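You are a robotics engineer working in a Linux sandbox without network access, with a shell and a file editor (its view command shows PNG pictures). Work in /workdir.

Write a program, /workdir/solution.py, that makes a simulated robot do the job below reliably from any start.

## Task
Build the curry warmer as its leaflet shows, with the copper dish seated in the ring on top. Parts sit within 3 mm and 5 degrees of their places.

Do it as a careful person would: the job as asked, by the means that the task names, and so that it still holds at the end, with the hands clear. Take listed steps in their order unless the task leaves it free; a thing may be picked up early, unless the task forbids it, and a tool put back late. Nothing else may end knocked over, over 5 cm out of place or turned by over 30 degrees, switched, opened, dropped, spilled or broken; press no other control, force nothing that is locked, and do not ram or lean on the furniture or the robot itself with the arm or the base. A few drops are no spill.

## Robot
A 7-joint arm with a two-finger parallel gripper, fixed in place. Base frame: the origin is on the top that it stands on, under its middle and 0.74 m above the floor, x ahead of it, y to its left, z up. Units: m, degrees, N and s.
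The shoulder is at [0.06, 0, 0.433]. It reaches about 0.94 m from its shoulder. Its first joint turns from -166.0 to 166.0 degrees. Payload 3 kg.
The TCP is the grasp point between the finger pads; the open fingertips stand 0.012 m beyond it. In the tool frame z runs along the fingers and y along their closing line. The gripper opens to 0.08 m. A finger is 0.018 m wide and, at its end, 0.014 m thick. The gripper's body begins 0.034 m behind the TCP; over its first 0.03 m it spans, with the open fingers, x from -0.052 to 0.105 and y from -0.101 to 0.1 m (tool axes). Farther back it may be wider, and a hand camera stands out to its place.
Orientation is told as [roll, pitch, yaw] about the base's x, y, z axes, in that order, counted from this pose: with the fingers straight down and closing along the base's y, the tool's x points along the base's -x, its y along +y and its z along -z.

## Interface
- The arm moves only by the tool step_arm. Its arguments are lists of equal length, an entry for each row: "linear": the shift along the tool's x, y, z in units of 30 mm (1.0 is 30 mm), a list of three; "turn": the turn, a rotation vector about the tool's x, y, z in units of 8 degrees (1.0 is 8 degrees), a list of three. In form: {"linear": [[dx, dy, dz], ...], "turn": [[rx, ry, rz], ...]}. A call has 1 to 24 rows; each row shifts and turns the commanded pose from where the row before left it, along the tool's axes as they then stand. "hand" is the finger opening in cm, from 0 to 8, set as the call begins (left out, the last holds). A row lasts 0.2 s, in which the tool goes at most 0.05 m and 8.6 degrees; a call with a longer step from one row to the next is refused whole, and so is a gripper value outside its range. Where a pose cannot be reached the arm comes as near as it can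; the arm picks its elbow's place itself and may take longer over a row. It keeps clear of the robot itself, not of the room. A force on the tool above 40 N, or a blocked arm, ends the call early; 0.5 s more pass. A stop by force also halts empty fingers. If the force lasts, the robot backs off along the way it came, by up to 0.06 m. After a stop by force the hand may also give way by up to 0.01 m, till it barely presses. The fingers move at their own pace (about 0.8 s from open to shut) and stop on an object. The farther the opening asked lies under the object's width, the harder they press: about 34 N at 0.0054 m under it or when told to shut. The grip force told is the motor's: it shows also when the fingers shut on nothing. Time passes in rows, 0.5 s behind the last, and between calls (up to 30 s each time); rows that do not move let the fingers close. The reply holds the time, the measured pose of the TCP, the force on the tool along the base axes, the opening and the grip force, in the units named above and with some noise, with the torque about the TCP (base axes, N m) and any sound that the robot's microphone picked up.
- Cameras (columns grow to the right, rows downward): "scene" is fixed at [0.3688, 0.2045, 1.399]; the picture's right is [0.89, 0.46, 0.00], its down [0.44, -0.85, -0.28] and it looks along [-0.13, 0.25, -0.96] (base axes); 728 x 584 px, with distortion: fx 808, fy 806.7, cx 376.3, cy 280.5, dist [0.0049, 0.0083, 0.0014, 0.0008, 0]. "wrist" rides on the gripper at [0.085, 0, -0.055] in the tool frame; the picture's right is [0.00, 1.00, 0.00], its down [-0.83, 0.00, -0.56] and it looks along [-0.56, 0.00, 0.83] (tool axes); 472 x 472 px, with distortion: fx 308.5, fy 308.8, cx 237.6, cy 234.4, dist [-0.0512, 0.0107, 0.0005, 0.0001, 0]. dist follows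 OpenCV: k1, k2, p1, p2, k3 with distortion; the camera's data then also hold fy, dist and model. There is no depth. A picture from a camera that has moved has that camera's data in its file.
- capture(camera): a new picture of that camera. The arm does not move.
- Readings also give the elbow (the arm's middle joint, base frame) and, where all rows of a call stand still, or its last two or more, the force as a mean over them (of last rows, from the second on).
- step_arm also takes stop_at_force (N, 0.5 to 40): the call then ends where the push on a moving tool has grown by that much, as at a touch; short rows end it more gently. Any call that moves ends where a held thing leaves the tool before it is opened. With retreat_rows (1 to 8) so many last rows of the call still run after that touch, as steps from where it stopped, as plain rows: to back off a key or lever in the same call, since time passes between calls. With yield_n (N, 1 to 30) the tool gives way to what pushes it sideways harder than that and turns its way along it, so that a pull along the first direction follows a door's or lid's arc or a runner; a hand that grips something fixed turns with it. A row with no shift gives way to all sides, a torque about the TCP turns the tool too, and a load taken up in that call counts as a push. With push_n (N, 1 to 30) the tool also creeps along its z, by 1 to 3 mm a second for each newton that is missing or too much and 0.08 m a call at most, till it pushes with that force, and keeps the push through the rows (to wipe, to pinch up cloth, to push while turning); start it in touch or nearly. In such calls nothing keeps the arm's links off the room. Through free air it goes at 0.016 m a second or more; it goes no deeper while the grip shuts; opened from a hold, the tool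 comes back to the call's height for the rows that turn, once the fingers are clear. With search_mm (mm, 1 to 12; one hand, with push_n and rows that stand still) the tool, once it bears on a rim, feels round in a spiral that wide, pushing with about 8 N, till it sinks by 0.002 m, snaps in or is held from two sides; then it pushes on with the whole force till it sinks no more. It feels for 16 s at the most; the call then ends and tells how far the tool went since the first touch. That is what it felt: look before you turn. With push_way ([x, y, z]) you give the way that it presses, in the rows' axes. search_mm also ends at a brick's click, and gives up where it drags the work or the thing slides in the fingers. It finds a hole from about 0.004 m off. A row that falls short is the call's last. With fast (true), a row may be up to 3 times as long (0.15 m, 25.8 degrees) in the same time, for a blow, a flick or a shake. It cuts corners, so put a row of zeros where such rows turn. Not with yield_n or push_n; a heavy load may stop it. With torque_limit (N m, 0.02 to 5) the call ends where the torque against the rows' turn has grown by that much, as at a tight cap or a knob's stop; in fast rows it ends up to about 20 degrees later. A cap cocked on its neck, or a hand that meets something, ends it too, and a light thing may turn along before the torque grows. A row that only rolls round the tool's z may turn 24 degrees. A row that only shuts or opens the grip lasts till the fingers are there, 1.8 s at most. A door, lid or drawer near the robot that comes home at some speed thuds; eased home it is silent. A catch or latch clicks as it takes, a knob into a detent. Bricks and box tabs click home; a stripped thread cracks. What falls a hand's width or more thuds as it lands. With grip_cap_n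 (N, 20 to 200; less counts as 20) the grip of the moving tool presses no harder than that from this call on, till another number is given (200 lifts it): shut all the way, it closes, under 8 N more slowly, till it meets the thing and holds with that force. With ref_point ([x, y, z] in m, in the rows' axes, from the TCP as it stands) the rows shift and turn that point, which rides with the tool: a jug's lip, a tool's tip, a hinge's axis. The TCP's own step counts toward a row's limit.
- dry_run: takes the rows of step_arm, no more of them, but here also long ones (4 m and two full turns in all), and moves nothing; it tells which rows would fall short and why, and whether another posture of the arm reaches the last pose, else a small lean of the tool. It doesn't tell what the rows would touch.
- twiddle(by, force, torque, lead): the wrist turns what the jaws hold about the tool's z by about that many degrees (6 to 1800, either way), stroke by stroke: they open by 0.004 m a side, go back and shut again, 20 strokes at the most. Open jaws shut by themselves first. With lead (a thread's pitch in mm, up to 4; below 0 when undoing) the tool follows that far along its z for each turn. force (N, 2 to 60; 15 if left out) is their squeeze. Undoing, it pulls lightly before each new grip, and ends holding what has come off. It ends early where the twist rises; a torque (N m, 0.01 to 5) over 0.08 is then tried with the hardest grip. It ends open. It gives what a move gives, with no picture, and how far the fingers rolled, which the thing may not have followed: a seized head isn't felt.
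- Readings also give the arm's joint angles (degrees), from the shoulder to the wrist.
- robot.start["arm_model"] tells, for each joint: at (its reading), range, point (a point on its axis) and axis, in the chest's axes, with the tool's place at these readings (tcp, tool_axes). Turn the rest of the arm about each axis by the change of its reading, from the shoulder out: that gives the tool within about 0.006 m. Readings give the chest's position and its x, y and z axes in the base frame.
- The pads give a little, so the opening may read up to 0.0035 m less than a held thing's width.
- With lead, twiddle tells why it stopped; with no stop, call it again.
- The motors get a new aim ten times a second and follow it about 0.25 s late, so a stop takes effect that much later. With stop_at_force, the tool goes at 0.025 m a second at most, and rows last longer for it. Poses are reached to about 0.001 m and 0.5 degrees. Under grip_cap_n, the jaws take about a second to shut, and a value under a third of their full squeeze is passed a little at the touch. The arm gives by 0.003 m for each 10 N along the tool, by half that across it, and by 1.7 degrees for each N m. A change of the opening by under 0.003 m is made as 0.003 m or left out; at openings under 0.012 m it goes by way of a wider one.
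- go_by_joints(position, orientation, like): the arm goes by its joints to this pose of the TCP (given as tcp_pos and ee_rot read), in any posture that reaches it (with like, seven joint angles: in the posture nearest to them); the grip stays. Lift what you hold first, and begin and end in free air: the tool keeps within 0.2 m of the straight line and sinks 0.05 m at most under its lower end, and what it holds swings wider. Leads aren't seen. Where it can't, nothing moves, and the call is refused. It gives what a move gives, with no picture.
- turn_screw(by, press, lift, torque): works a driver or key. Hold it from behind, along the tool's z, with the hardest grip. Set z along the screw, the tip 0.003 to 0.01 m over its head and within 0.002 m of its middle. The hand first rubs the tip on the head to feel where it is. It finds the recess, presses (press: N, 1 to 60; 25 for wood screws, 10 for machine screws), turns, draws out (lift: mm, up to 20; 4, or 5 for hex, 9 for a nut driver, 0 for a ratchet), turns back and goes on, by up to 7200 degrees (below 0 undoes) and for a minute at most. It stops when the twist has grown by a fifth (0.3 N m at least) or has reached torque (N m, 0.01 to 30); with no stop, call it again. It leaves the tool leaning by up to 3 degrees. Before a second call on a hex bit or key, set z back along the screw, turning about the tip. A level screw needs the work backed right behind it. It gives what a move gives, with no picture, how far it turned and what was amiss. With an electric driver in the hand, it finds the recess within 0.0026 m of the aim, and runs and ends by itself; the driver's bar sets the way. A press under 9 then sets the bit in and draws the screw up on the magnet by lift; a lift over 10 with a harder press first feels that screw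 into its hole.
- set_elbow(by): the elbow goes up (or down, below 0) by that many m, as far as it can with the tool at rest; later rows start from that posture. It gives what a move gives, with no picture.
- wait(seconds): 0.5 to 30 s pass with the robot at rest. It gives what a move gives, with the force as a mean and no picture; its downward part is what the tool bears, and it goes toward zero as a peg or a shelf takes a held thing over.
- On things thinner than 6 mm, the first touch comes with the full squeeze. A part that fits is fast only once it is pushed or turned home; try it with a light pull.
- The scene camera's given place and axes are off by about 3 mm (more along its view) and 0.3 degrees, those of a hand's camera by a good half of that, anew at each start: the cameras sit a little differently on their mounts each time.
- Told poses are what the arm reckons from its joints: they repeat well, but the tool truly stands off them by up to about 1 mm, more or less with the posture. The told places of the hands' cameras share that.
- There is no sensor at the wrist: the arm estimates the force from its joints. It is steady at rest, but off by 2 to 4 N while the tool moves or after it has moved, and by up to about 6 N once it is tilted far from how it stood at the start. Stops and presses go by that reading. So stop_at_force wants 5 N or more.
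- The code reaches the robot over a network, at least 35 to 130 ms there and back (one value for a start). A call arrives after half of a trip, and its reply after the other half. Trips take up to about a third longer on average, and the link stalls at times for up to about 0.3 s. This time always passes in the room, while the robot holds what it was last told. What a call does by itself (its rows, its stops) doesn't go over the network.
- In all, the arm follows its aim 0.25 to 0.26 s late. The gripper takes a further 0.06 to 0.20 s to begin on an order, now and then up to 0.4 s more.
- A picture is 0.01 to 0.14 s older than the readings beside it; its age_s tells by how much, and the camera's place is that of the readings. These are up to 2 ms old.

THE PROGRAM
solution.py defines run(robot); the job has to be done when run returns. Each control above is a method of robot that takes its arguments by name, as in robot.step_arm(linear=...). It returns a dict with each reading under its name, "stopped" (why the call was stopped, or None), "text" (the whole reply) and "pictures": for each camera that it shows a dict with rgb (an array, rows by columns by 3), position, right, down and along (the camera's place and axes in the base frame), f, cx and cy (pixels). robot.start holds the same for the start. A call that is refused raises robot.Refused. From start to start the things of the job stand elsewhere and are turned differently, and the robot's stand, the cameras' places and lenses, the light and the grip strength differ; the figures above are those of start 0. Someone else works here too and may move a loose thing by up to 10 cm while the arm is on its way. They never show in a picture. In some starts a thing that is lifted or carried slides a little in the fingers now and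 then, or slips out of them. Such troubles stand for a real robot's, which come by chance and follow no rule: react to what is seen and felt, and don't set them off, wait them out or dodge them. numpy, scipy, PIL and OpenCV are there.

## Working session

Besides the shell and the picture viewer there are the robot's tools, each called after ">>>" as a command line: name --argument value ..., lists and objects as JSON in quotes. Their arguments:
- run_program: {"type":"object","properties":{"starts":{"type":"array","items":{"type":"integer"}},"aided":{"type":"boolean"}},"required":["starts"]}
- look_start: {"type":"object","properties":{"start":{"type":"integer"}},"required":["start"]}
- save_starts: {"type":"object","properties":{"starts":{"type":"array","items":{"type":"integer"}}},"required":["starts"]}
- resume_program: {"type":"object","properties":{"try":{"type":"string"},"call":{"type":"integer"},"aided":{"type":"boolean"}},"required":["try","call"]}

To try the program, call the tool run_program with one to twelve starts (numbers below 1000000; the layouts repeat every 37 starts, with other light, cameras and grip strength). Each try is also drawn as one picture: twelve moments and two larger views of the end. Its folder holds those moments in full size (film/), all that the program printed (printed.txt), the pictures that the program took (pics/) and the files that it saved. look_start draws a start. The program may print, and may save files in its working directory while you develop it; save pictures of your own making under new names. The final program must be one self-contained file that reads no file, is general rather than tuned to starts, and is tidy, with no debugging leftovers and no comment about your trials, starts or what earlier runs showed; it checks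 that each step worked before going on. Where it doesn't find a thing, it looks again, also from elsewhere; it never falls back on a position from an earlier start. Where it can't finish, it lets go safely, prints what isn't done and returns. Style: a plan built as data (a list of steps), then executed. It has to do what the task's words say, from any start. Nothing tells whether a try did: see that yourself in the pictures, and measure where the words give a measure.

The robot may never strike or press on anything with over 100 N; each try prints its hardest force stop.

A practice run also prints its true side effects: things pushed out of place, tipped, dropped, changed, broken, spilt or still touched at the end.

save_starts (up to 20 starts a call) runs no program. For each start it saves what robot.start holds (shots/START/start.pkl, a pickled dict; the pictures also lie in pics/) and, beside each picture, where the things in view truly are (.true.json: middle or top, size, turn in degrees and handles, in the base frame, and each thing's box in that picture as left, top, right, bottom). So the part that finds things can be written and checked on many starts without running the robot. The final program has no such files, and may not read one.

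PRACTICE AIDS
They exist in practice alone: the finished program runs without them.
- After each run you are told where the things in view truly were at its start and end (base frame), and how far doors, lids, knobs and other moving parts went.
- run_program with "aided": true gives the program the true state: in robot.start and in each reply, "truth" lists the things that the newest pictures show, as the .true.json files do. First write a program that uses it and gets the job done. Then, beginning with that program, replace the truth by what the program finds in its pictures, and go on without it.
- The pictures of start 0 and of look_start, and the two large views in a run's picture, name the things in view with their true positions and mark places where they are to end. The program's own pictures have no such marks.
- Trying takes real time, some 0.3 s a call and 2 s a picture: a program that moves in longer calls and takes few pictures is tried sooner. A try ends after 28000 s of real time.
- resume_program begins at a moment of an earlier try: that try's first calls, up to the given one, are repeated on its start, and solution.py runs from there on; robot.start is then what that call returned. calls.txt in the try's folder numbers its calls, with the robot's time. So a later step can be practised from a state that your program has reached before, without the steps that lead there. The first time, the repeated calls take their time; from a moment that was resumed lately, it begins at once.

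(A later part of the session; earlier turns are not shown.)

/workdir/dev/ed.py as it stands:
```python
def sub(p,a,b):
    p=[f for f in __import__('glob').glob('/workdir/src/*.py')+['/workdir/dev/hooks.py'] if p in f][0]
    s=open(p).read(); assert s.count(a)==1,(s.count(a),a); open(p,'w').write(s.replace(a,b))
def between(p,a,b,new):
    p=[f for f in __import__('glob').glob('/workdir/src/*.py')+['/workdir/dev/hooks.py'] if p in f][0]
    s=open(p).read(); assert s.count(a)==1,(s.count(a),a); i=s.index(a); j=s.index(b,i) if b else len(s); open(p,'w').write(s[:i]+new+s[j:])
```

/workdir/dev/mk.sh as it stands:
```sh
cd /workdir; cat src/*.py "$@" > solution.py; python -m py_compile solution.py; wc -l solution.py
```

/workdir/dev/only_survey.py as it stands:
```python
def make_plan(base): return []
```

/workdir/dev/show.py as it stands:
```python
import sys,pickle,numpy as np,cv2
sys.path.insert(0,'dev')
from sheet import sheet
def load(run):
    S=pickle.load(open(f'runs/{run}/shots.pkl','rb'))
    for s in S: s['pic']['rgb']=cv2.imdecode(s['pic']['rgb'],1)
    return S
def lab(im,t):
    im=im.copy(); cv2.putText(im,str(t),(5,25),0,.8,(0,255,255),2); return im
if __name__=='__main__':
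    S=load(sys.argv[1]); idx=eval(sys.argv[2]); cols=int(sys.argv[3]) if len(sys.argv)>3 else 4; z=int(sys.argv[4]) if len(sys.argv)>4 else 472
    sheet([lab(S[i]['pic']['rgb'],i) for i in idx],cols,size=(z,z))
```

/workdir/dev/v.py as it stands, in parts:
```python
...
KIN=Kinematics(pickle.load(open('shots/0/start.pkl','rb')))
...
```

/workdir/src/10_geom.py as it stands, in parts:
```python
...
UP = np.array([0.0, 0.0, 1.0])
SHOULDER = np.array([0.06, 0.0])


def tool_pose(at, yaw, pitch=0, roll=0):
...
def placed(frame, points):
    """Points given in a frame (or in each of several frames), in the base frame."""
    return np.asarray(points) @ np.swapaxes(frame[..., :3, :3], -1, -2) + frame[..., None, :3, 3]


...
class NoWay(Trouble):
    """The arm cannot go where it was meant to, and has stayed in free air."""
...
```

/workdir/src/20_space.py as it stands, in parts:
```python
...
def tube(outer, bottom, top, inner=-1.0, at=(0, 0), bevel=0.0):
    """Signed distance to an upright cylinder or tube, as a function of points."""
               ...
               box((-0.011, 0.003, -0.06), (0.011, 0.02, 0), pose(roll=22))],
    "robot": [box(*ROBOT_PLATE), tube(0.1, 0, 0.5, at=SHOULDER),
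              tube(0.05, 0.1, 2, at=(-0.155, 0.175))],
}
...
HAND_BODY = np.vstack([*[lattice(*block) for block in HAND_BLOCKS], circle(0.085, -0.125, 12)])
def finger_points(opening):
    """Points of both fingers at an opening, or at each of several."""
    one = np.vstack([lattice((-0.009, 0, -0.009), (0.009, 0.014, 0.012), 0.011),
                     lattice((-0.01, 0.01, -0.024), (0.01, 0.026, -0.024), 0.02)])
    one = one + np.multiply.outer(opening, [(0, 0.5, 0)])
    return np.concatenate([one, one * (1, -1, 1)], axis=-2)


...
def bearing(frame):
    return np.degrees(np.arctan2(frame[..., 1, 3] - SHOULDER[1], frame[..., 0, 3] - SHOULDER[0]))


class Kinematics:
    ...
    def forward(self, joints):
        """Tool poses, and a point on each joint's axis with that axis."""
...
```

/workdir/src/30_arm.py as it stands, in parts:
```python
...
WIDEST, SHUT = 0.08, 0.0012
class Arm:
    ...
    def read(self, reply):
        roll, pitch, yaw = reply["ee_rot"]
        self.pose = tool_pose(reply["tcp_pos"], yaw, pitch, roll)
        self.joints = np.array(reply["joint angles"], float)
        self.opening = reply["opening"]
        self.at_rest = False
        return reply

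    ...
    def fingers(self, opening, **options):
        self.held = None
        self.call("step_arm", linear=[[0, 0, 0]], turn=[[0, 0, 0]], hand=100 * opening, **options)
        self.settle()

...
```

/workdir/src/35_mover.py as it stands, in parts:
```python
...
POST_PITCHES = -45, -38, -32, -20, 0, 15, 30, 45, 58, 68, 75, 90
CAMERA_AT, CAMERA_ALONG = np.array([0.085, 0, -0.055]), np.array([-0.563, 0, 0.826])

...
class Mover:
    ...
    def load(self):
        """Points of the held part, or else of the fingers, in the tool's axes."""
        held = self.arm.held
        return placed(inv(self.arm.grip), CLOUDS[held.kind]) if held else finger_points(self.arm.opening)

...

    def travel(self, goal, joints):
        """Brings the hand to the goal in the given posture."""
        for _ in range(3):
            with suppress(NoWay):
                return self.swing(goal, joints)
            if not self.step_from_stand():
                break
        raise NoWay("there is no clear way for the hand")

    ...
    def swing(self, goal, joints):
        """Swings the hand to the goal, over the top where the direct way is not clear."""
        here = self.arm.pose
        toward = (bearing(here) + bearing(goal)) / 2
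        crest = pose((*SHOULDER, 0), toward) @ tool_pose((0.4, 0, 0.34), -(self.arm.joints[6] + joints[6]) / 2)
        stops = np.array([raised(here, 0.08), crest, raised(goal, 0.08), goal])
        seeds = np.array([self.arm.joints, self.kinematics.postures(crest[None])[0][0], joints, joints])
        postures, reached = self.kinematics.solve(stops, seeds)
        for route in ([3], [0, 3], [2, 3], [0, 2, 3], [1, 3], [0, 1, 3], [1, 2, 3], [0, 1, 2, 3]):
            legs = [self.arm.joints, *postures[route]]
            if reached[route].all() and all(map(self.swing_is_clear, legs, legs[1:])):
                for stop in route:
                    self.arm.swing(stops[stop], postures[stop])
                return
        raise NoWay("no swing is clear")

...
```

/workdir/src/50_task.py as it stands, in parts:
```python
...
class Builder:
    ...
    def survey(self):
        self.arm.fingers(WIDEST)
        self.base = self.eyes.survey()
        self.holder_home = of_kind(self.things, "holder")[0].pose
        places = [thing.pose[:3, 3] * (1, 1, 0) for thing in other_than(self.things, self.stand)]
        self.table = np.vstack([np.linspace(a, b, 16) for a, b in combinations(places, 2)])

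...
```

View /tmp/a.png

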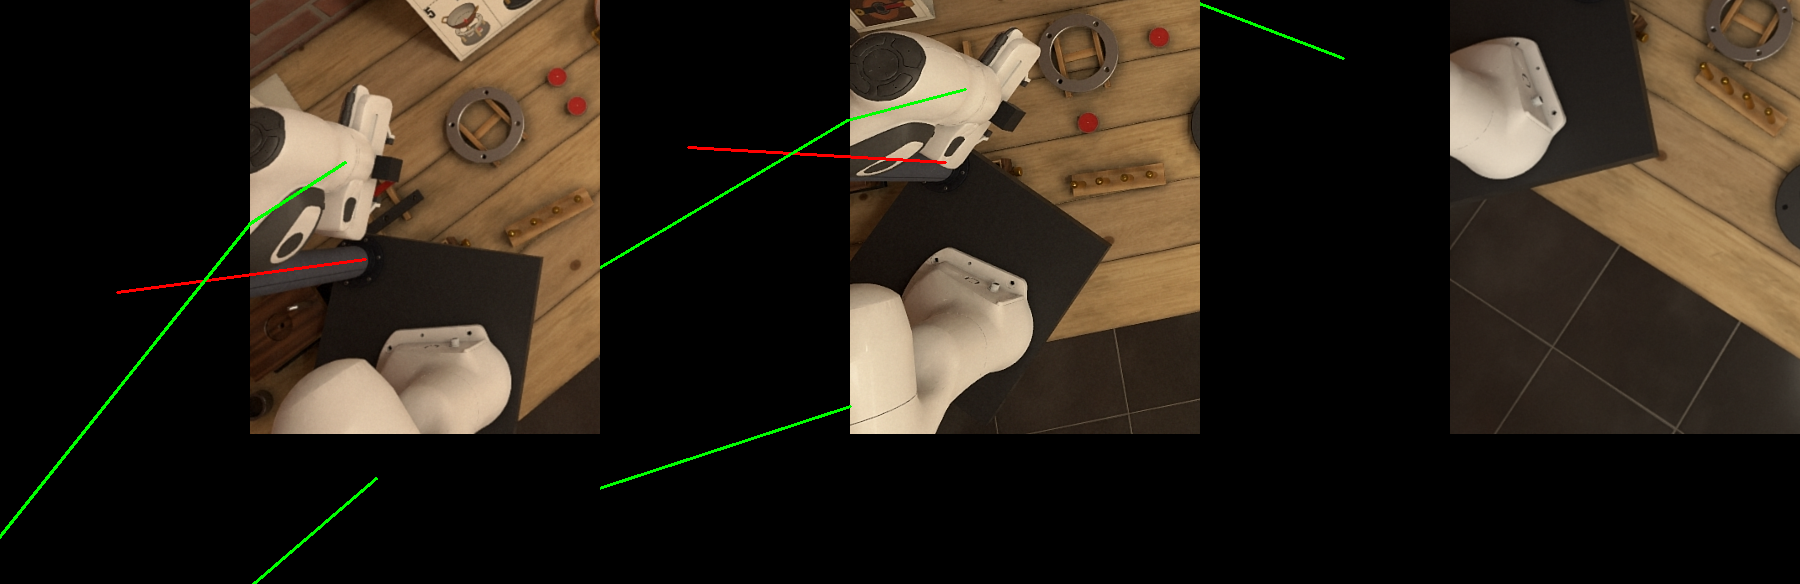

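```bash
cd /workdir && cat > /tmp/g.py <<'E'
exec(open('dev/v.py').read())
np.set_printoptions(precision=2,suppress=True,linewidth=200)
K=KIN; M=np.array([-.155,.175])
def info(J):
    T,P,A=K.forward(J); w=P[:,5]; top=w-.384*A[:,4]
    pts=[(P[:,3],.07),(top,.06),(w,.05),(w-.2*A[:,4],.06),(w+.08*A[:,5],.035),(w-.1*A[:,4]+.08*A[:,5],.03),(P[:,6],.05),(P[:,2],.06)]
    c=np.min([norm(p[:,:2]-M,axis=1)-r-.028 for p,r in pts],axis=0)
    H=placed(T,np.vstack([HAND_BODY,finger_points(.08)])); h=(norm(H[...,:2]-M,axis=-1)-.028).min(1)
    ua=np.min([norm(H-(P[:,1]+s*(P[:,2]-P[:,1]))[:,None],axis=-1).min(1)-.08 for s in np.linspace(0,1,6)],axis=0)
    stray=norm(T[:,:3,3]-np.linspace(T[0,:3,3],T[-1,:3,3],len(T)),axis=1).max()
    return T,w,c,h,ua,stray,H
W=[(44,-47,82,158,64,54,71),(44,-47,75,130,64,54,71),(90,-55,55,130,30,54,40),(90,-75,0,130,0,54,0),(45,-40,0,130,0,54,0)]
for a,b in zip(W,W[1:]):
    T,w,c,h,ua,stray,H=info(np.linspace(a,b,9)); print(b,'tcp',T[-1,:3,3],'z',T[-1,:3,2],'wrist',w[-1],'stray %.2f'%stray,'minx %.2f'%H[...,0].min()); print(' link',c,'\n hand',h,'\n upper',ua,'\n z',T[:,2,3])
E
python /tmp/g.py
```

```text
(44, -47, 75, 130, 64, 54, 71) tcp [-0.29  0.43  0.44] z [-0.25  0.31 -0.91] wrist [-0.24  0.28  0.6 ] stray 0.02 minx -0.38
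 link [-0.01 -0.    0.    0.    0.    0.01  0.01  0.02  0.02] 
 hand [0.03 0.03 0.04 0.06 0.07 0.09 0.1  0.11 0.12] 
 upper [0.19 0.21 0.23 0.25 0.26 0.28 0.3  0.32 0.34] 
 z [0.25 0.27 0.29 0.31 0.33 0.36 0.39 0.41 0.44]
(90, -55, 55, 130, 30, 54, 40) tcp [-0.39  0.2   0.6 ] z [-0.23  0.56 -0.8 ] wrist [-0.29  0.03  0.71] stray 0.02 minx -0.48
 link [0.02 0.05 0.05 0.05 0.06 0.07 0.09 0.1  0.12] 
 hand [0.12 0.11 0.1  0.09 0.09 0.08 0.08 0.08 0.08] 
 upper [0.34 0.34 0.34 0.34 0.33 0.33 0.33 0.33 0.33] 
 z [0.44 0.46 0.48 0.49 0.51 0.53 0.55 0.57 0.6 ]
(90, -75, 0, 130, 0, 54, 0) tcp [0.06 0.21 0.9 ] z [ 0.    0.95 -0.33] wrist [ 0.06 -0.02  0.88] stray 0.08 minx -0.48
 link [ 0.12  0.09  0.05  0.01 -0.05 -0.05  0.01  0.08  0.15] 
 hand [ 0.08  0.05  0.   -0.02 -0.02 -0.02 -0.02  0.02  0.08] 
 upper [0.33 0.34 0.34 0.34 0.33 0.32 0.32 0.32 0.32] 
 z [0.6  0.65 0.7  0.75 0.79 0.83 0.86 0.88 0.9 ]
(45, -40, 0, 130, 0, 54, 0) tcp [0.37 0.31 0.69] z [ 0.42  0.42 -0.81] wrist [0.23 0.17 0.81] stray 0.06 minx -0.04
 link [0.15 0.14 0.12 0.11 0.13 0.13 0.15 0.17 0.2 ] 
 hand [0.08 0.1  0.12 0.15 0.2  0.25 0.29 0.34 0.38] 
 upper [0.32 0.32 0.32 0.32 0.32 0.32 0.32 0.32 0.32] 
 z [0.9  0.88 0.86 0.84 0.81 0.79 0.76 0.73 0.69]
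```

```bash
cd /workdir && sed -i '/^W=/,$d' /tmp/g.py && cat > /tmp/g2.py <<'E'
exec(open('/tmp/g.py').read())
S=(44,-47,82,158,64,54,71)
for W in ([S,(45,-45,80,130,60,45,70),(90,-60,60,125,30,30,45),(90,-85,15,120,0,0,0),(45,-70,0,120,0,0,0),(45,-20,0,130,0,54,0)],
          [S,(45,-45,80,130,60,45,70),(90,-75,50,120,0,0,0),(90,-85,-20,120,0,0,0),(45,-20,0,130,0,54,0)],
          [S,(50,-45,80,135,60,45,70),(120,-60,45,125,0,0,0),(80,-80,0,125,0,0,0),(45,-20,0,130,0,54,0)]):
  print()
  for a,b in zip(W,W[1:]):
    T,w,c,h,ua,stray,H=info(np.linspace(a,b,9)); print(b,'tcp',T[-1,:3,3],'z',T[-1,:3,2],'wrist',w[-1],'stray %.2f'%stray,'minx %.2f'%H[...,0].min(),'up %.2f'%ua.min()); print(' link',c,' hand',h)
E
python /tmp/g2.py
```

```text
(45, -45, 80, 130, 60, 45, 70) tcp [-0.31  0.43  0.43] z [-0.21  0.38 -0.9 ] wrist [-0.27  0.27  0.58] stray 0.02 minx -0.41 up 0.19
 link [-0.01 -0.    0.    0.01  0.01  0.02  0.02  0.03  0.03]  hand [0.03 0.03 0.04 0.06 0.07 0.09 0.1  0.11 0.13]
(90, -60, 60, 125, 30, 30, 45) tcp [-0.48  0.13  0.7 ] z [-0.52  0.74 -0.41] wrist [-0.33 -0.03  0.71] stray 0.05 minx -0.55 up 0.35
 link [0.03 0.06 0.08 0.09 0.1  0.12 0.14 0.16 0.19]  hand [0.13 0.13 0.12 0.12 0.13 0.13 0.14 0.15 0.16]
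(90, -85, 15, 120, 0, 0, 0) tcp [-0.12 -0.11  1.1 ] z [-0.22  0.57  0.79] wrist [-0.06 -0.16  0.89] stray 0.09 minx -0.55 up 0.39
 link [0.19 0.18 0.17 0.15 0.15 0.16 0.18 0.22 0.27]  hand [0.16 0.14 0.11 0.09 0.08 0.09 0.12 0.15 0.2 ]
(45, -70, 0, 120, 0, 0, 0) tcp [0.11 0.05 1.13] z [0.54 0.54 0.64] wrist [ 0.04 -0.02  0.93] stray 0.05 minx -0.21 up 0.45
 link [0.27 0.24 0.21 0.18 0.15 0.13 0.12 0.12 0.13]  hand [0.2  0.17 0.15 0.13 0.11 0.1  0.1  0.12 0.14]
(45, -20, 0, 130, 0, 54, 0) tcp [0.41 0.35 0.53] z [ 0.19  0.19 -0.96] wrist [0.31 0.25 0.7 ] stray 0.15 minx -0.03 up 0.32
 link [0.13 0.14 0.14 0.15 0.18 0.2  0.19 0.18 0.18]  hand [0.14 0.17 0.23 0.3  0.35 0.39 0.42 0.44 0.45]

(45, -45, 80, 130, 60, 45, 70) tcp [-0.31  0.43  0.43] z [-0.21  0.38 -0.9 ] wrist [-0.27  0.27  0.58] stray 0.02 minx -0.41 up 0.19
 link [-0.01 -0.    0.    0.01  0.01  0.02  0.02  0.03  0.03]  hand [0.03 0.03 0.04 0.06 0.07 0.09 0.1  0.11 0.13]
(90, -75, 50, 120, 0, 0, 0) tcp [-0.46 -0.05  0.9 ] z [-0.66  0.63  0.41] wrist [-0.29 -0.11  0.77] stray 0.13 minx -0.54 up 0.35
 link [0.03 0.07 0.08 0.09 0.11 0.13 0.17 0.2  0.24]  hand [0.13 0.13 0.13 0.13 0.13 0.13 0.15 0.2  0.25]
(90, -85, -20, 120, 0, 0, 0) tcp [ 0.29 -0.11  1.08] z [0.3  0.57 0.77] wrist [ 0.22 -0.16  0.88] stray 0.13 minx -0.51 up 0.45
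 link [0.24 0.22 0.21 0.21 0.22 0.25 0.28 0.33 0.38]  hand [0.25 0.2  0.15 0.14 0.15 0.2  0.27 0.34 0.42]
(45, -20, 0, 130, 0, 54, 0) tcp [0.41 0.35 0.53] z [ 0.19  0.19 -0.96] wrist [0.31 0.25 0.7 ] stray 0.21 minx 0.12 up 0.32
 link [0.38 0.31 0.25 0.21 0.19 0.19 0.21 0.19 0.18]  hand [0.42 0.32 0.27 0.26 0.29 0.34 0.39 0.42 0.45]

(50, -45, 80, 135, 60, 45, 70) tcp [-0.31  0.4   0.39] z [-0.18  0.33 -0.93] wrist [-0.27  0.24  0.56] stray 0.02 minx -0.40 up 0.19
 link [-0.01 -0.01 -0.    0.    0.01  0.02  0.03  0.04  0.05]  hand [0.03 0.03 0.03 0.04 0.06 0.07 0.08 0.09 0.1 ]
(120, -60, 45, 125, 0, 0, 0) tcp [-0.41 -0.12  0.9 ] z [-0.89  0.39  0.21] wrist [-0.22 -0.14  0.79] stray 0.13 minx -0.54 up 0.32
 link [0.05 0.06 0.08 0.1  0.13 0.16 0.19 0.22 0.25]  hand [0.1  0.11 0.11 0.12 0.13 0.15 0.17 0.21 0.25]
(80, -80, 0, 125, 0, 0, 0) tcp [0.06 0.   1.11] z [0.12 0.7  0.71] wrist [ 0.05 -0.08  0.9 ] stray 0.13 minx -0.45 up 0.43
 link [0.25 0.21 0.17 0.14 0.12 0.12 0.14 0.18 0.21]  hand [0.25 0.19 0.13 0.09 0.05 0.06 0.08 0.13 0.18]
(45, -20, 0, 130, 0, 54, 0) tcp [0.41 0.35 0.53] z [ 0.19  0.19 -0.96] wrist [0.31 0.25 0.7 ] stray 0.19 minx -0.06 up 0.32
 link [0.21 0.16 0.12 0.13 0.13 0.16 0.2  0.19 0.18]  hand [0.18 0.12 0.13 0.18 0.25 0.32 0.38 0.42 0.45]
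```

```bash
cd /workdir && cat > /tmp/g2.py <<'E'
exec(open('/tmp/g.py').read())
S=(44,-47,82,158,64,54,71); E=(60,-35,0,140,0,75,0)
def cost(W):
    W=np.vstack([S,W,E]); J=np.vstack([np.linspace(a,b,9) for a,b in zip(W,W[1:])]); T,w,c,h,ua,_,H=info(J)
    need=np.r_[np.linspace(-.01,.04,9),np.full(len(J)-9,.07)]; need[9:12]=.04,.05,.06
    P=T[:,:3,3].reshape(-1,9,3); st=norm(P-np.linspace(P[:,0],P[:,-1],9,axis=1),axis=2).max()
    sink=(P[:,[0,-1],2].min(1)-P[...,2].min(1)).max()
    r=norm(H[...,:2]-SHOULDER,axis=-1).max(1); low=np.where(H[...,0].min(1)<-.3,np.clip(.36-H[...,2].min(1),0,1),0)
    return 10*(np.clip(need-c,0,1).sum()+np.clip(need-h,0,1).sum()+np.clip(.1-ua,0,1).sum()+max(st-.13,0)+sink)+3*low.max()+2*r[:-9].max()+H[...,2].max()+np.abs(np.diff(W,axis=0)).sum()/4000+np.clip(W[:,5]-100,0,99).sum()/100+np.clip(W[1:,3]-160,0,99).sum()/100
rng=np.random.default_rng(1)
for W in ([(50,-45,80,135,60,45,70),(120,-60,45,125,0,60,0),(130,-70,0,135,0,80,0)],[(60,-45,70,140,60,65,70),(140,-30,25,145,0,60,0),(150,-70,0,145,0,80,0),(90,-70,0,145,0,80,0)]):
  W=np.array(W,float); b=cost(W)
  for i in range(7000):
    V=np.clip(W+5*np.round(rng.normal(0,1.5,W.shape))*(rng.random(W.shape)<.12),np.ceil(K.low/5)*5+5,np.floor(K.high/5)*5-5); c=cost(V)
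    if c<b+.002*(i<6000): W,b=V,c
  print(b); W=np.vstack([S,W,E]).astype(int)
  for a,b in zip(W,W[1:]):
    T,w,c,h,ua,stray,H=info(np.linspace(a,b,9)); print(b,'tcp',T[-1,:3,3],'z',T[-1,:3,2],'wrist',w[-1],'stray %.2f'%stray,'minx %.2f'%H[...,0].min(),'up %.2f'%ua.min()); print(' link',c,' hand',h)
E
python /tmp/g2.py
```

```text
2.1281268942974543
[ 35 -90  65 130  95  15  65] tcp [-0.23  0.44  0.71] z [0.04 1.   0.09] wrist [-0.27  0.24  0.61] stray 0.10 minx -0.35 up 0.19
 link [-0.01  0.    0.01  0.02  0.02  0.02  0.03  0.04  0.06]  hand [0.03 0.06 0.08 0.11 0.13 0.13 0.14 0.13 0.11]
[105 -90  45 140  75 100  40] tcp [-0.35 -0.11  0.55] z [-0.45 -0.09 -0.89] wrist [-0.19 -0.14  0.71] stray 0.13 minx -0.47 up 0.24
 link [0.06 0.06 0.08 0.1  0.12 0.15 0.17 0.2  0.23]  hand [0.11 0.09 0.08 0.07 0.09 0.11 0.13 0.16 0.2 ]
[105 -90  -5 145   5 100   5] tcp [0.03 0.11 0.65] z [-0.27  0.36 -0.89] wrist [ 0.1  -0.04  0.8 ] stray 0.05 minx -0.42 up 0.14
 link [0.23 0.2  0.16 0.13 0.1  0.09 0.1  0.12 0.15]  hand [0.2  0.16 0.12 0.1  0.08 0.07 0.07 0.08 0.1 ]
[ 60 -35   0 140   0  75   0] tcp [0.24 0.32 0.51] z [ 0.  0. -1.] wrist [0.2  0.24 0.72] stray 0.06 minx -0.06 up 0.14
 link [0.15 0.14 0.14 0.12 0.11 0.12 0.13 0.15 0.18]  hand [0.1  0.08 0.08 0.1  0.13 0.17 0.22 0.27 0.31]
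2.012676628217093
[ 45 -90  55 120  25  95 110] tcp [-0.21  0.28  0.6 ] z [ 0.66  0.39 -0.65] wrist [-0.34  0.13  0.69] stray 0.07 minx -0.36 up 0.19
 link [-0.01  0.    0.01  0.01  0.02  0.03  0.05  0.07  0.07]  hand [0.03 0.04 0.05 0.05 0.05 0.04 0.04 0.04 0.05]
[110 -90  60 125  25 100 110] tcp [-0.3  -0.1   0.54] z [ 0.12  0.72 -0.69] wrist [-0.25 -0.29  0.66] stray 0.06 minx -0.44 up 0.26
 link [0.07 0.08 0.1  0.13 0.16 0.2  0.23 0.27 0.3 ]  hand [0.05 0.05 0.07 0.1  0.13 0.16 0.19 0.22 0.26]
[115 -90  15 145  15 100  10] tcp [-0.09  0.06  0.64] z [-0.19  0.36 -0.91] wrist [-0.01 -0.08  0.79] stray 0.04 minx -0.40 up 0.14
 link [0.3  0.27 0.24 0.21 0.18 0.15 0.13 0.11 0.1 ]  hand [0.26 0.23 0.21 0.18 0.15 0.13 0.11 0.09 0.08]
[105 -85   0 145  -5 100  -5] tcp [0.04 0.14 0.64] z [-0.01  0.35 -0.94] wrist [ 0.06 -0.02  0.81] stray 0.01 minx -0.18 up 0.14
 link [0.1  0.09 0.09 0.09 0.1  0.1  0.11 0.12 0.13]  hand [0.08 0.07 0.07 0.07 0.07 0.08 0.08 0.08 0.09]
[ 60 -35   0 140   0  75   0] tcp [0.24 0.32 0.51] z [ 0.  0. -1.] wrist [0.2  0.24 0.72] stray 0.06 minx -0.06 up 0.14
 link [0.13 0.13 0.11 0.09 0.09 0.11 0.12 0.14 0.18]  hand [0.09 0.07 0.08 0.1  0.13 0.17 0.22 0.27 0.31]
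```

```bash
cd /workdir && cat > /tmp/g2.py <<'E'
exec(open('/tmp/g.py').read())
import glob
W=[(44,-47,82,158,64,54,71),(50,-50,75,135,55,55,70),(110,-80,50,135,30,90,50),(110,-88,0,145,0,100,0),(60,-35,0,140,0,75,0)]
for a,b in zip(W,W[1:]):
    T,w,c,h,ua,stray,H=info(np.linspace(a,b,9)); print(b,'tcp',T[-1,:3,3],'z',T[-1,:3,2],'wrist',w[-1],'stray %.2f'%stray,'minx %.2f'%H[...,0].min(),'up %.2f'%ua.min()); print(' link',c,' hand',h)
o=[]
for f in glob.glob('shots/*/start.pkl'):
    s=pickle.load(open(f,'rb')); T,P,A=K.forward(np.array([s['joint angles']],float)); e,w=P[0,3,:2],P[0,5,:2]; d=(w-e)/norm(w-e); m=M-e
    if bearing(T[0])>85: o.append((round(float(d[0]*m[1]-d[1]*m[0]),3),f.split('/')[1],round(float(bearing(T[0])))))
print(sorted(o))
E
python /tmp/g2.py; cat dev/ed.py
```

```text
(50, -50, 75, 135, 55, 55, 70) tcp [-0.27  0.39  0.41] z [-0.08  0.28 -0.96] wrist [-0.25  0.25  0.58] stray 0.02 minx -0.38 up 0.19
 link [-0.01 -0.01 -0.    0.    0.01  0.02  0.03  0.03  0.04]  hand [0.03 0.03 0.03 0.04 0.05 0.06 0.07 0.08 0.09]
(110, -80, 50, 135, 30, 90, 50) tcp [-0.29 -0.01  0.56] z [-0.02  0.49 -0.87] wrist [-0.22 -0.16  0.71] stray 0.06 minx -0.45 up 0.21
 link [0.04 0.05 0.06 0.08 0.11 0.13 0.14 0.17 0.19]  hand [0.09 0.07 0.06 0.06 0.06 0.08 0.11 0.13 0.16]
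(110, -88, 0, 145, 0, 100, 0) tcp [0.02 0.12 0.65] z [-0.13  0.37 -0.92] wrist [ 0.07 -0.03  0.8 ] stray 0.05 minx -0.39 up 0.14
 link [0.19 0.16 0.12 0.09 0.08 0.07 0.08 0.1  0.13]  hand [0.16 0.13 0.1  0.07 0.05 0.05 0.06 0.07 0.09]
(60, -35, 0, 140, 0, 75, 0) tcp [0.24 0.32 0.51] z [ 0.  0. -1.] wrist [0.2  0.24 0.72] stray 0.07 minx -0.08 up 0.14
 link [0.13 0.12 0.12 0.1  0.09 0.11 0.12 0.14 0.18]  hand [0.09 0.06 0.06 0.08 0.11 0.16 0.21 0.26 0.31]
[(0.027, '383', 115), (0.03, '448', 114), (0.098, '6', 117), (0.113, '379', 115), (0.12, '11', 113), (0.128, '440', 109), (0.134, '401', 108), (0.134, '431', 108), (0.137, '395', 100), (0.144, '414', 98), (0.147, '382', 105), (0.165, '33', 95), (0.168, '394', 101), (0.169, '1', 94), (0.179, '5', 98), (0.181, '4', 99), (0.187, '418', 98), (0.189, '420', 90), (0.215, '445', 86)]
def sub(p,a,b):
    p=[f for f in __import__('glob').glob('/workdir/src/*.py')+['/workdir/dev/hooks.py'] if p in f][0]
    s=open(p).read(); assert s.count(a)==1,(s.count(a),a); open(p,'w').write(s.replace(a,b))
def between(p,a,b,new):
    p=[f for f in __import__('glob').glob('/workdir/src/*.py')+['/workdir/dev/hooks.py'] if p in f][0]
    s=open(p).read(); assert s.count(a)==1,(s.count(a),a); i=s.index(a); j=s.index(b,i) if b else len(s); open(p,'w').write(s[:i]+new+s[j:])
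```

```bash
cd /workdir && python - <<'E'
exec(open('dev/ed.py').read())
s=open('src/35_mover.py').read()
if 'step_from_stand' in s:
    between('35_','    def travel(self, goal, joints):','        here = self.arm.pose\n        toward','''    def come_round_mast(self):
        """If the forearm is behind the mast, backs it out and brings it over the shoulder to the front."""
        elbow, wrist = self.kinematics.forward(self.arm.joints[None])[1][0, [3, 5], :2]
        if bearing(self.arm.pose) > 90 and np.linalg.det([wrist - elbow, MAST - elbow]) < 0.06 * norm(wrist - elbow):
            for tool, joints in zip(self.kinematics.forward(ROUND_MAST)[0], ROUND_MAST):
                with suppress(NoWay):
                    self.arm.swing(tool, joints)

    def travel(self, goal, joints):
        """Swings the hand to the goal, into the given posture; over the top where the direct way is not clear."""
''')
    sub('35_','raise NoWay("no swing is clear")','raise NoWay("there is no clear way for the hand")')
    sub('35_','CAMERA_AT, CAMERA_ALONG =','''ROUND_MAST = np.array([(50, -50, 75, 135, 55, 55, 70), (110, -80, 50, 135, 30, 90, 50),
                       (110, -88, 0, 145, 0, 100, 0), (60, -35, 0, 140, 0, 75, 0)], float)
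CAMERA_AT, CAMERA_ALONG =''')
    sub('10_','SHOULDER = np.array([0.06, 0.0])\n','SHOULDER = np.array([0.06, 0.0])\nMAST = np.array([-0.155, 0.175])  # stands on a corner of the robot\'s plate\n')
    sub('20_','''tube(0.1, 0, 0.5, at=SHOULDER),
              tube(0.05, 0.1, 2, at=(-0.155, 0.175))],''','tube(0.1, 0, 0.5, at=SHOULDER), tube(0.05, 0.1, 2, at=MAST)],')
    sub('50_','''        self.arm.fingers(WIDEST)
        self.base = self.eyes.survey()''','''        self.arm.fingers(WIDEST)
        self.mover.come_round_mast()
        self.base = self.eyes.survey()''')
E
sh dev/mk.sh dev/hooks.py dev/only_survey.py
```

```text
1596 solution.py
```

>>> run_program --starts '[72,383,448]' --aided true

```text
start 72: the program ran to its end; ended at 62 s after 45 calls; force stops 0; side effects: none; picture: runs/020_start72/film.png
truly, at the start (base frame, m): warmer base middle [0.226, 0.466, 0.009], turned -24.0 degrees; brass post middle [0.028, 0.294, 0.047], turned 10.0 degrees; brass post middle [0.072, 0.301, 0.047], turned 10.0 degrees; brass post middle [0.115, 0.309, 0.047], turned 10.0 degrees; brass post middle [0.159, 0.316, 0.047], turned 10.0 degrees; red tealight middle [0.067, 0.642, 0.008], turned -42.0 degrees; red tealight middle [0.049, 0.565, 0.008], turned 69.0 degrees; top ring middle [-0.031, 0.416, 0.018], turned 41.0 degrees; copper curry dish middle [0.326, 0.725, 0.032], turned 175.0 degrees; ring rest middle [-0.031, 0.416, 0.007], turned 41.0 degrees; bridge bar middle [-0.201, 0.209, 0.018], turned 45.0 degrees; red crank middle [-0.238, 0.25, 0.025], turned 45.0 degrees; post holder middle [0.093, 0.305, 0.009], turned 10.0 degrees; mill parts rest middle [-0.24, 0.248, 0.007], turned 45.0 degrees
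truly, at the end (base frame, m): warmer base middle [0.226, 0.466, 0.009], turned -24.0 degrees; brass post middle [0.028, 0.294, 0.047], turned 10.0 degrees; brass post middle [0.072, 0.301, 0.047], turned 10.0 degrees; brass post middle [0.115, 0.309, 0.047], turned 10.0 degrees; brass post middle [0.159, 0.316, 0.047], turned 10.0 degrees; red tealight middle [0.067, 0.642, 0.008], turned -42.0 degrees; red tealight middle [0.049, 0.565, 0.008], turned 69.0 degrees; top ring middle [-0.031, 0.416, 0.018], turned 41.0 degrees; copper curry dish middle [0.326, 0.725, 0.032], turned 175.0 degrees; post holder middle [0.093, 0.305, 0.009], turned 10.0 degrees; ring rest middle [-0.031, 0.416, 0.007], turned 41.0 degrees
The curry warmer is built.

start 383: the program ran to its end; ended at 67 s after 45 calls; force stops 0; side effects: none; picture: runs/020_start383/film.png
truly, at the start (base frame, m): warmer base middle [0.336, 0.458, 0.009], turned -3.0 degrees; brass post middle [0.085, 0.249, 0.047], turned 35.0 degrees; brass post middle [0.121, 0.275, 0.047], turned 35.0 degrees; brass post middle [0.156, 0.3, 0.047], turned 35.0 degrees; brass post middle [0.192, 0.326, 0.047], turned 35.0 degrees; red tealight middle [0.111, 0.562, 0.008], turned -79.0 degrees; red tealight middle [0.159, 0.509, 0.008], turned -55.0 degrees; top ring middle [-0.014, 0.447, 0.018], turned 54.0 degrees; copper curry dish middle [0.246, 0.711, 0.032], turned 52.0 degrees; bridge bar middle [-0.166, 0.244, 0.018], turned 45.0 degrees; red crank middle [-0.203, 0.285, 0.025], turned 45.0 degrees; mill parts rest middle [-0.205, 0.283, 0.007], turned 45.0 degrees; mill drawer middle [-0.051, 0.176, 0.018], turned 45.0 degrees; ring rest middle [-0.014, 0.447, 0.007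], turned 54.0 degrees; post holder middle [0.138, 0.287, 0.009], turned 35.0 degrees; mill case middle [-0.293, 0.039, 0.063], turned 45.0 degrees
truly, at the end (base frame, m): warmer base middle [0.336, 0.458, 0.009], turned -3.0 degrees; brass post middle [0.085, 0.249, 0.047], turned 35.0 degrees; brass post middle [0.121, 0.275, 0.047], turned 35.0 degrees; brass post middle [0.156, 0.3, 0.047], turned 35.0 degrees; brass post middle [0.192, 0.326, 0.047], turned 35.0 degrees; red tealight middle [0.111, 0.562, 0.008], turned -79.0 degrees; red tealight middle [0.159, 0.509, 0.008], turned -55.0 degrees; top ring middle [-0.014, 0.447, 0.018], turned 54.0 degrees; copper curry dish middle [0.246, 0.711, 0.032], turned 52.0 degrees; post holder middle [0.138, 0.287, 0.009], turned 35.0 degrees
The curry warmer is built.

start 448: the program ran to its end; ended at 65 s after 45 calls; force stops 0; side effects: none; picture: runs/020_start448/film.png
truly, at the start (base frame, m): warmer base middle [0.202, 0.513, 0.009], turned 14.0 degrees; brass post middle [0.033, 0.265, 0.047], turned 42.0 degrees; brass post middle [0.066, 0.294, 0.047], turned 42.0 degrees; brass post middle [0.099, 0.323, 0.047], turned 42.0 degrees; brass post middle [0.132, 0.353, 0.047], turned 42.0 degrees; red tealight middle [-0.026, 0.364, 0.008], turned 164.0 degrees; red tealight middle [-0.008, 0.573, 0.008], turned -174.0 degrees; top ring middle [-0.117, 0.462, 0.018], turned 49.0 degrees; copper curry dish middle [0.327, 0.752, 0.032], turned -33.0 degrees; ring rest middle [-0.117, 0.462, 0.007], turned 49.0 degrees; mill drawer middle [-0.121, 0.176, 0.018], turned 45.0 degrees; bridge bar middle [-0.237, 0.244, 0.018], turned 45.0 degrees; post holder middle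 [0.082, 0.309, 0.009], turned 42.0 degrees; mill parts rest middle [-0.276, 0.283, 0.007], turned 45.0 degrees
truly, at the end (base frame, m): warmer base middle [0.202, 0.513, 0.009], turned 14.0 degrees; brass post middle [0.033, 0.265, 0.047], turned 42.0 degrees; brass post middle [0.066, 0.294, 0.047], turned 42.0 degrees; brass post middle [0.099, 0.323, 0.047], turned 42.0 degrees; brass post middle [0.132, 0.353, 0.047], turned 42.0 degrees; red tealight middle [-0.026, 0.364, 0.008], turned 164.0 degrees; red tealight middle [-0.008, 0.573, 0.008], turned -174.0 degrees; top ring middle [-0.117, 0.462, 0.018], turned 49.0 degrees; copper curry dish middle [0.327, 0.752, 0.032], turned -33.0 degrees; post holder middle [0.082, 0.309, 0.009], turned 42.0 degrees
The curry warmer is built.
```

```bash
cd /workdir && for n in 72 383 448; do grep -c REFUSED runs/020_start$n/log.txt; done; grep go_by runs/020_start72/log.txt | head -5 | cut -c1-170; sh dev/mk.sh; cat dev/sum.py
```

```text
2
2
2
  #5 go_by_joints   [-0.2752, 0.3904, 0.4077] [16.6, -2.5, 24.0] F [1.3, -0.1, -3.7] 0.0801 0.1 [50, -48, 75, 135, 53, 54, 71] 4.4  
  #7 go_by_joints   [-0.2902, -0.0107, 0.5599] [0.8, -29.3, 91.0] F [0.0, 1.4, -3.5] 0.0801 0.1 [119, -70, 49, 136, 22, 85, 59] 8.2  
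  #9 go_by_joints REFUSED it found no way there; nothing moved
  #10 go_by_joints   [0.2431, 0.3174, 0.5127] [-0.1, -0.1, 60.2] F [-0.2, 0.2, -1.8] 0.0801 0.0 [59, -35, 1, 140, 0, 75, -1] 14.0  
  #12 go_by_joints   [0.3057, 0.2632, 0.4196] [0.2, 22.1, 46.8] F [-0.5, -1.0, -0.9] 0.0801 0.1 [47, -18, 0, 137, 0, 83, 0] 16.3  
1516 solution.py
import sys,glob,re
for d in sorted(glob.glob(f'runs/{sys.argv[1]}_*')):
    L=open(d+'/log.txt').read().splitlines()
    f=[l.split()[1:] for l in L if l.startswith('FINAL')]
    g={}
    for l in L:
        if l.startswith('GRIP'): k=re.search(r'\] (\w+) at',l)[1]; g[k[0]]=min(g.get(k[0],1),float(l.split()[1]))
    n=[]; 
    for l in L:
        if l.startswith('STEP'): n.append(0)
        if 'PIC' in l and 'line_up' in l: n[-1]+=1
    print(d[9:],' '.join(f'{k[0]}{a}'+(f'/{b}' if b!='0' else '') for k,a,b in f),'| grip',' '.join(f'{v:.2f}'[1:] for v in g.values()),'| lineups',''.join(str(min(x,9)) for x in n),'| notrec',sum(l.startswith('RECOGNISE False') for l in L),'notconf',sum(l.startswith('CONFIRM False') for l in L),'short',sum('fall short' in l for l in L),'ref',sum('REFUSED' in l for l in L))
```

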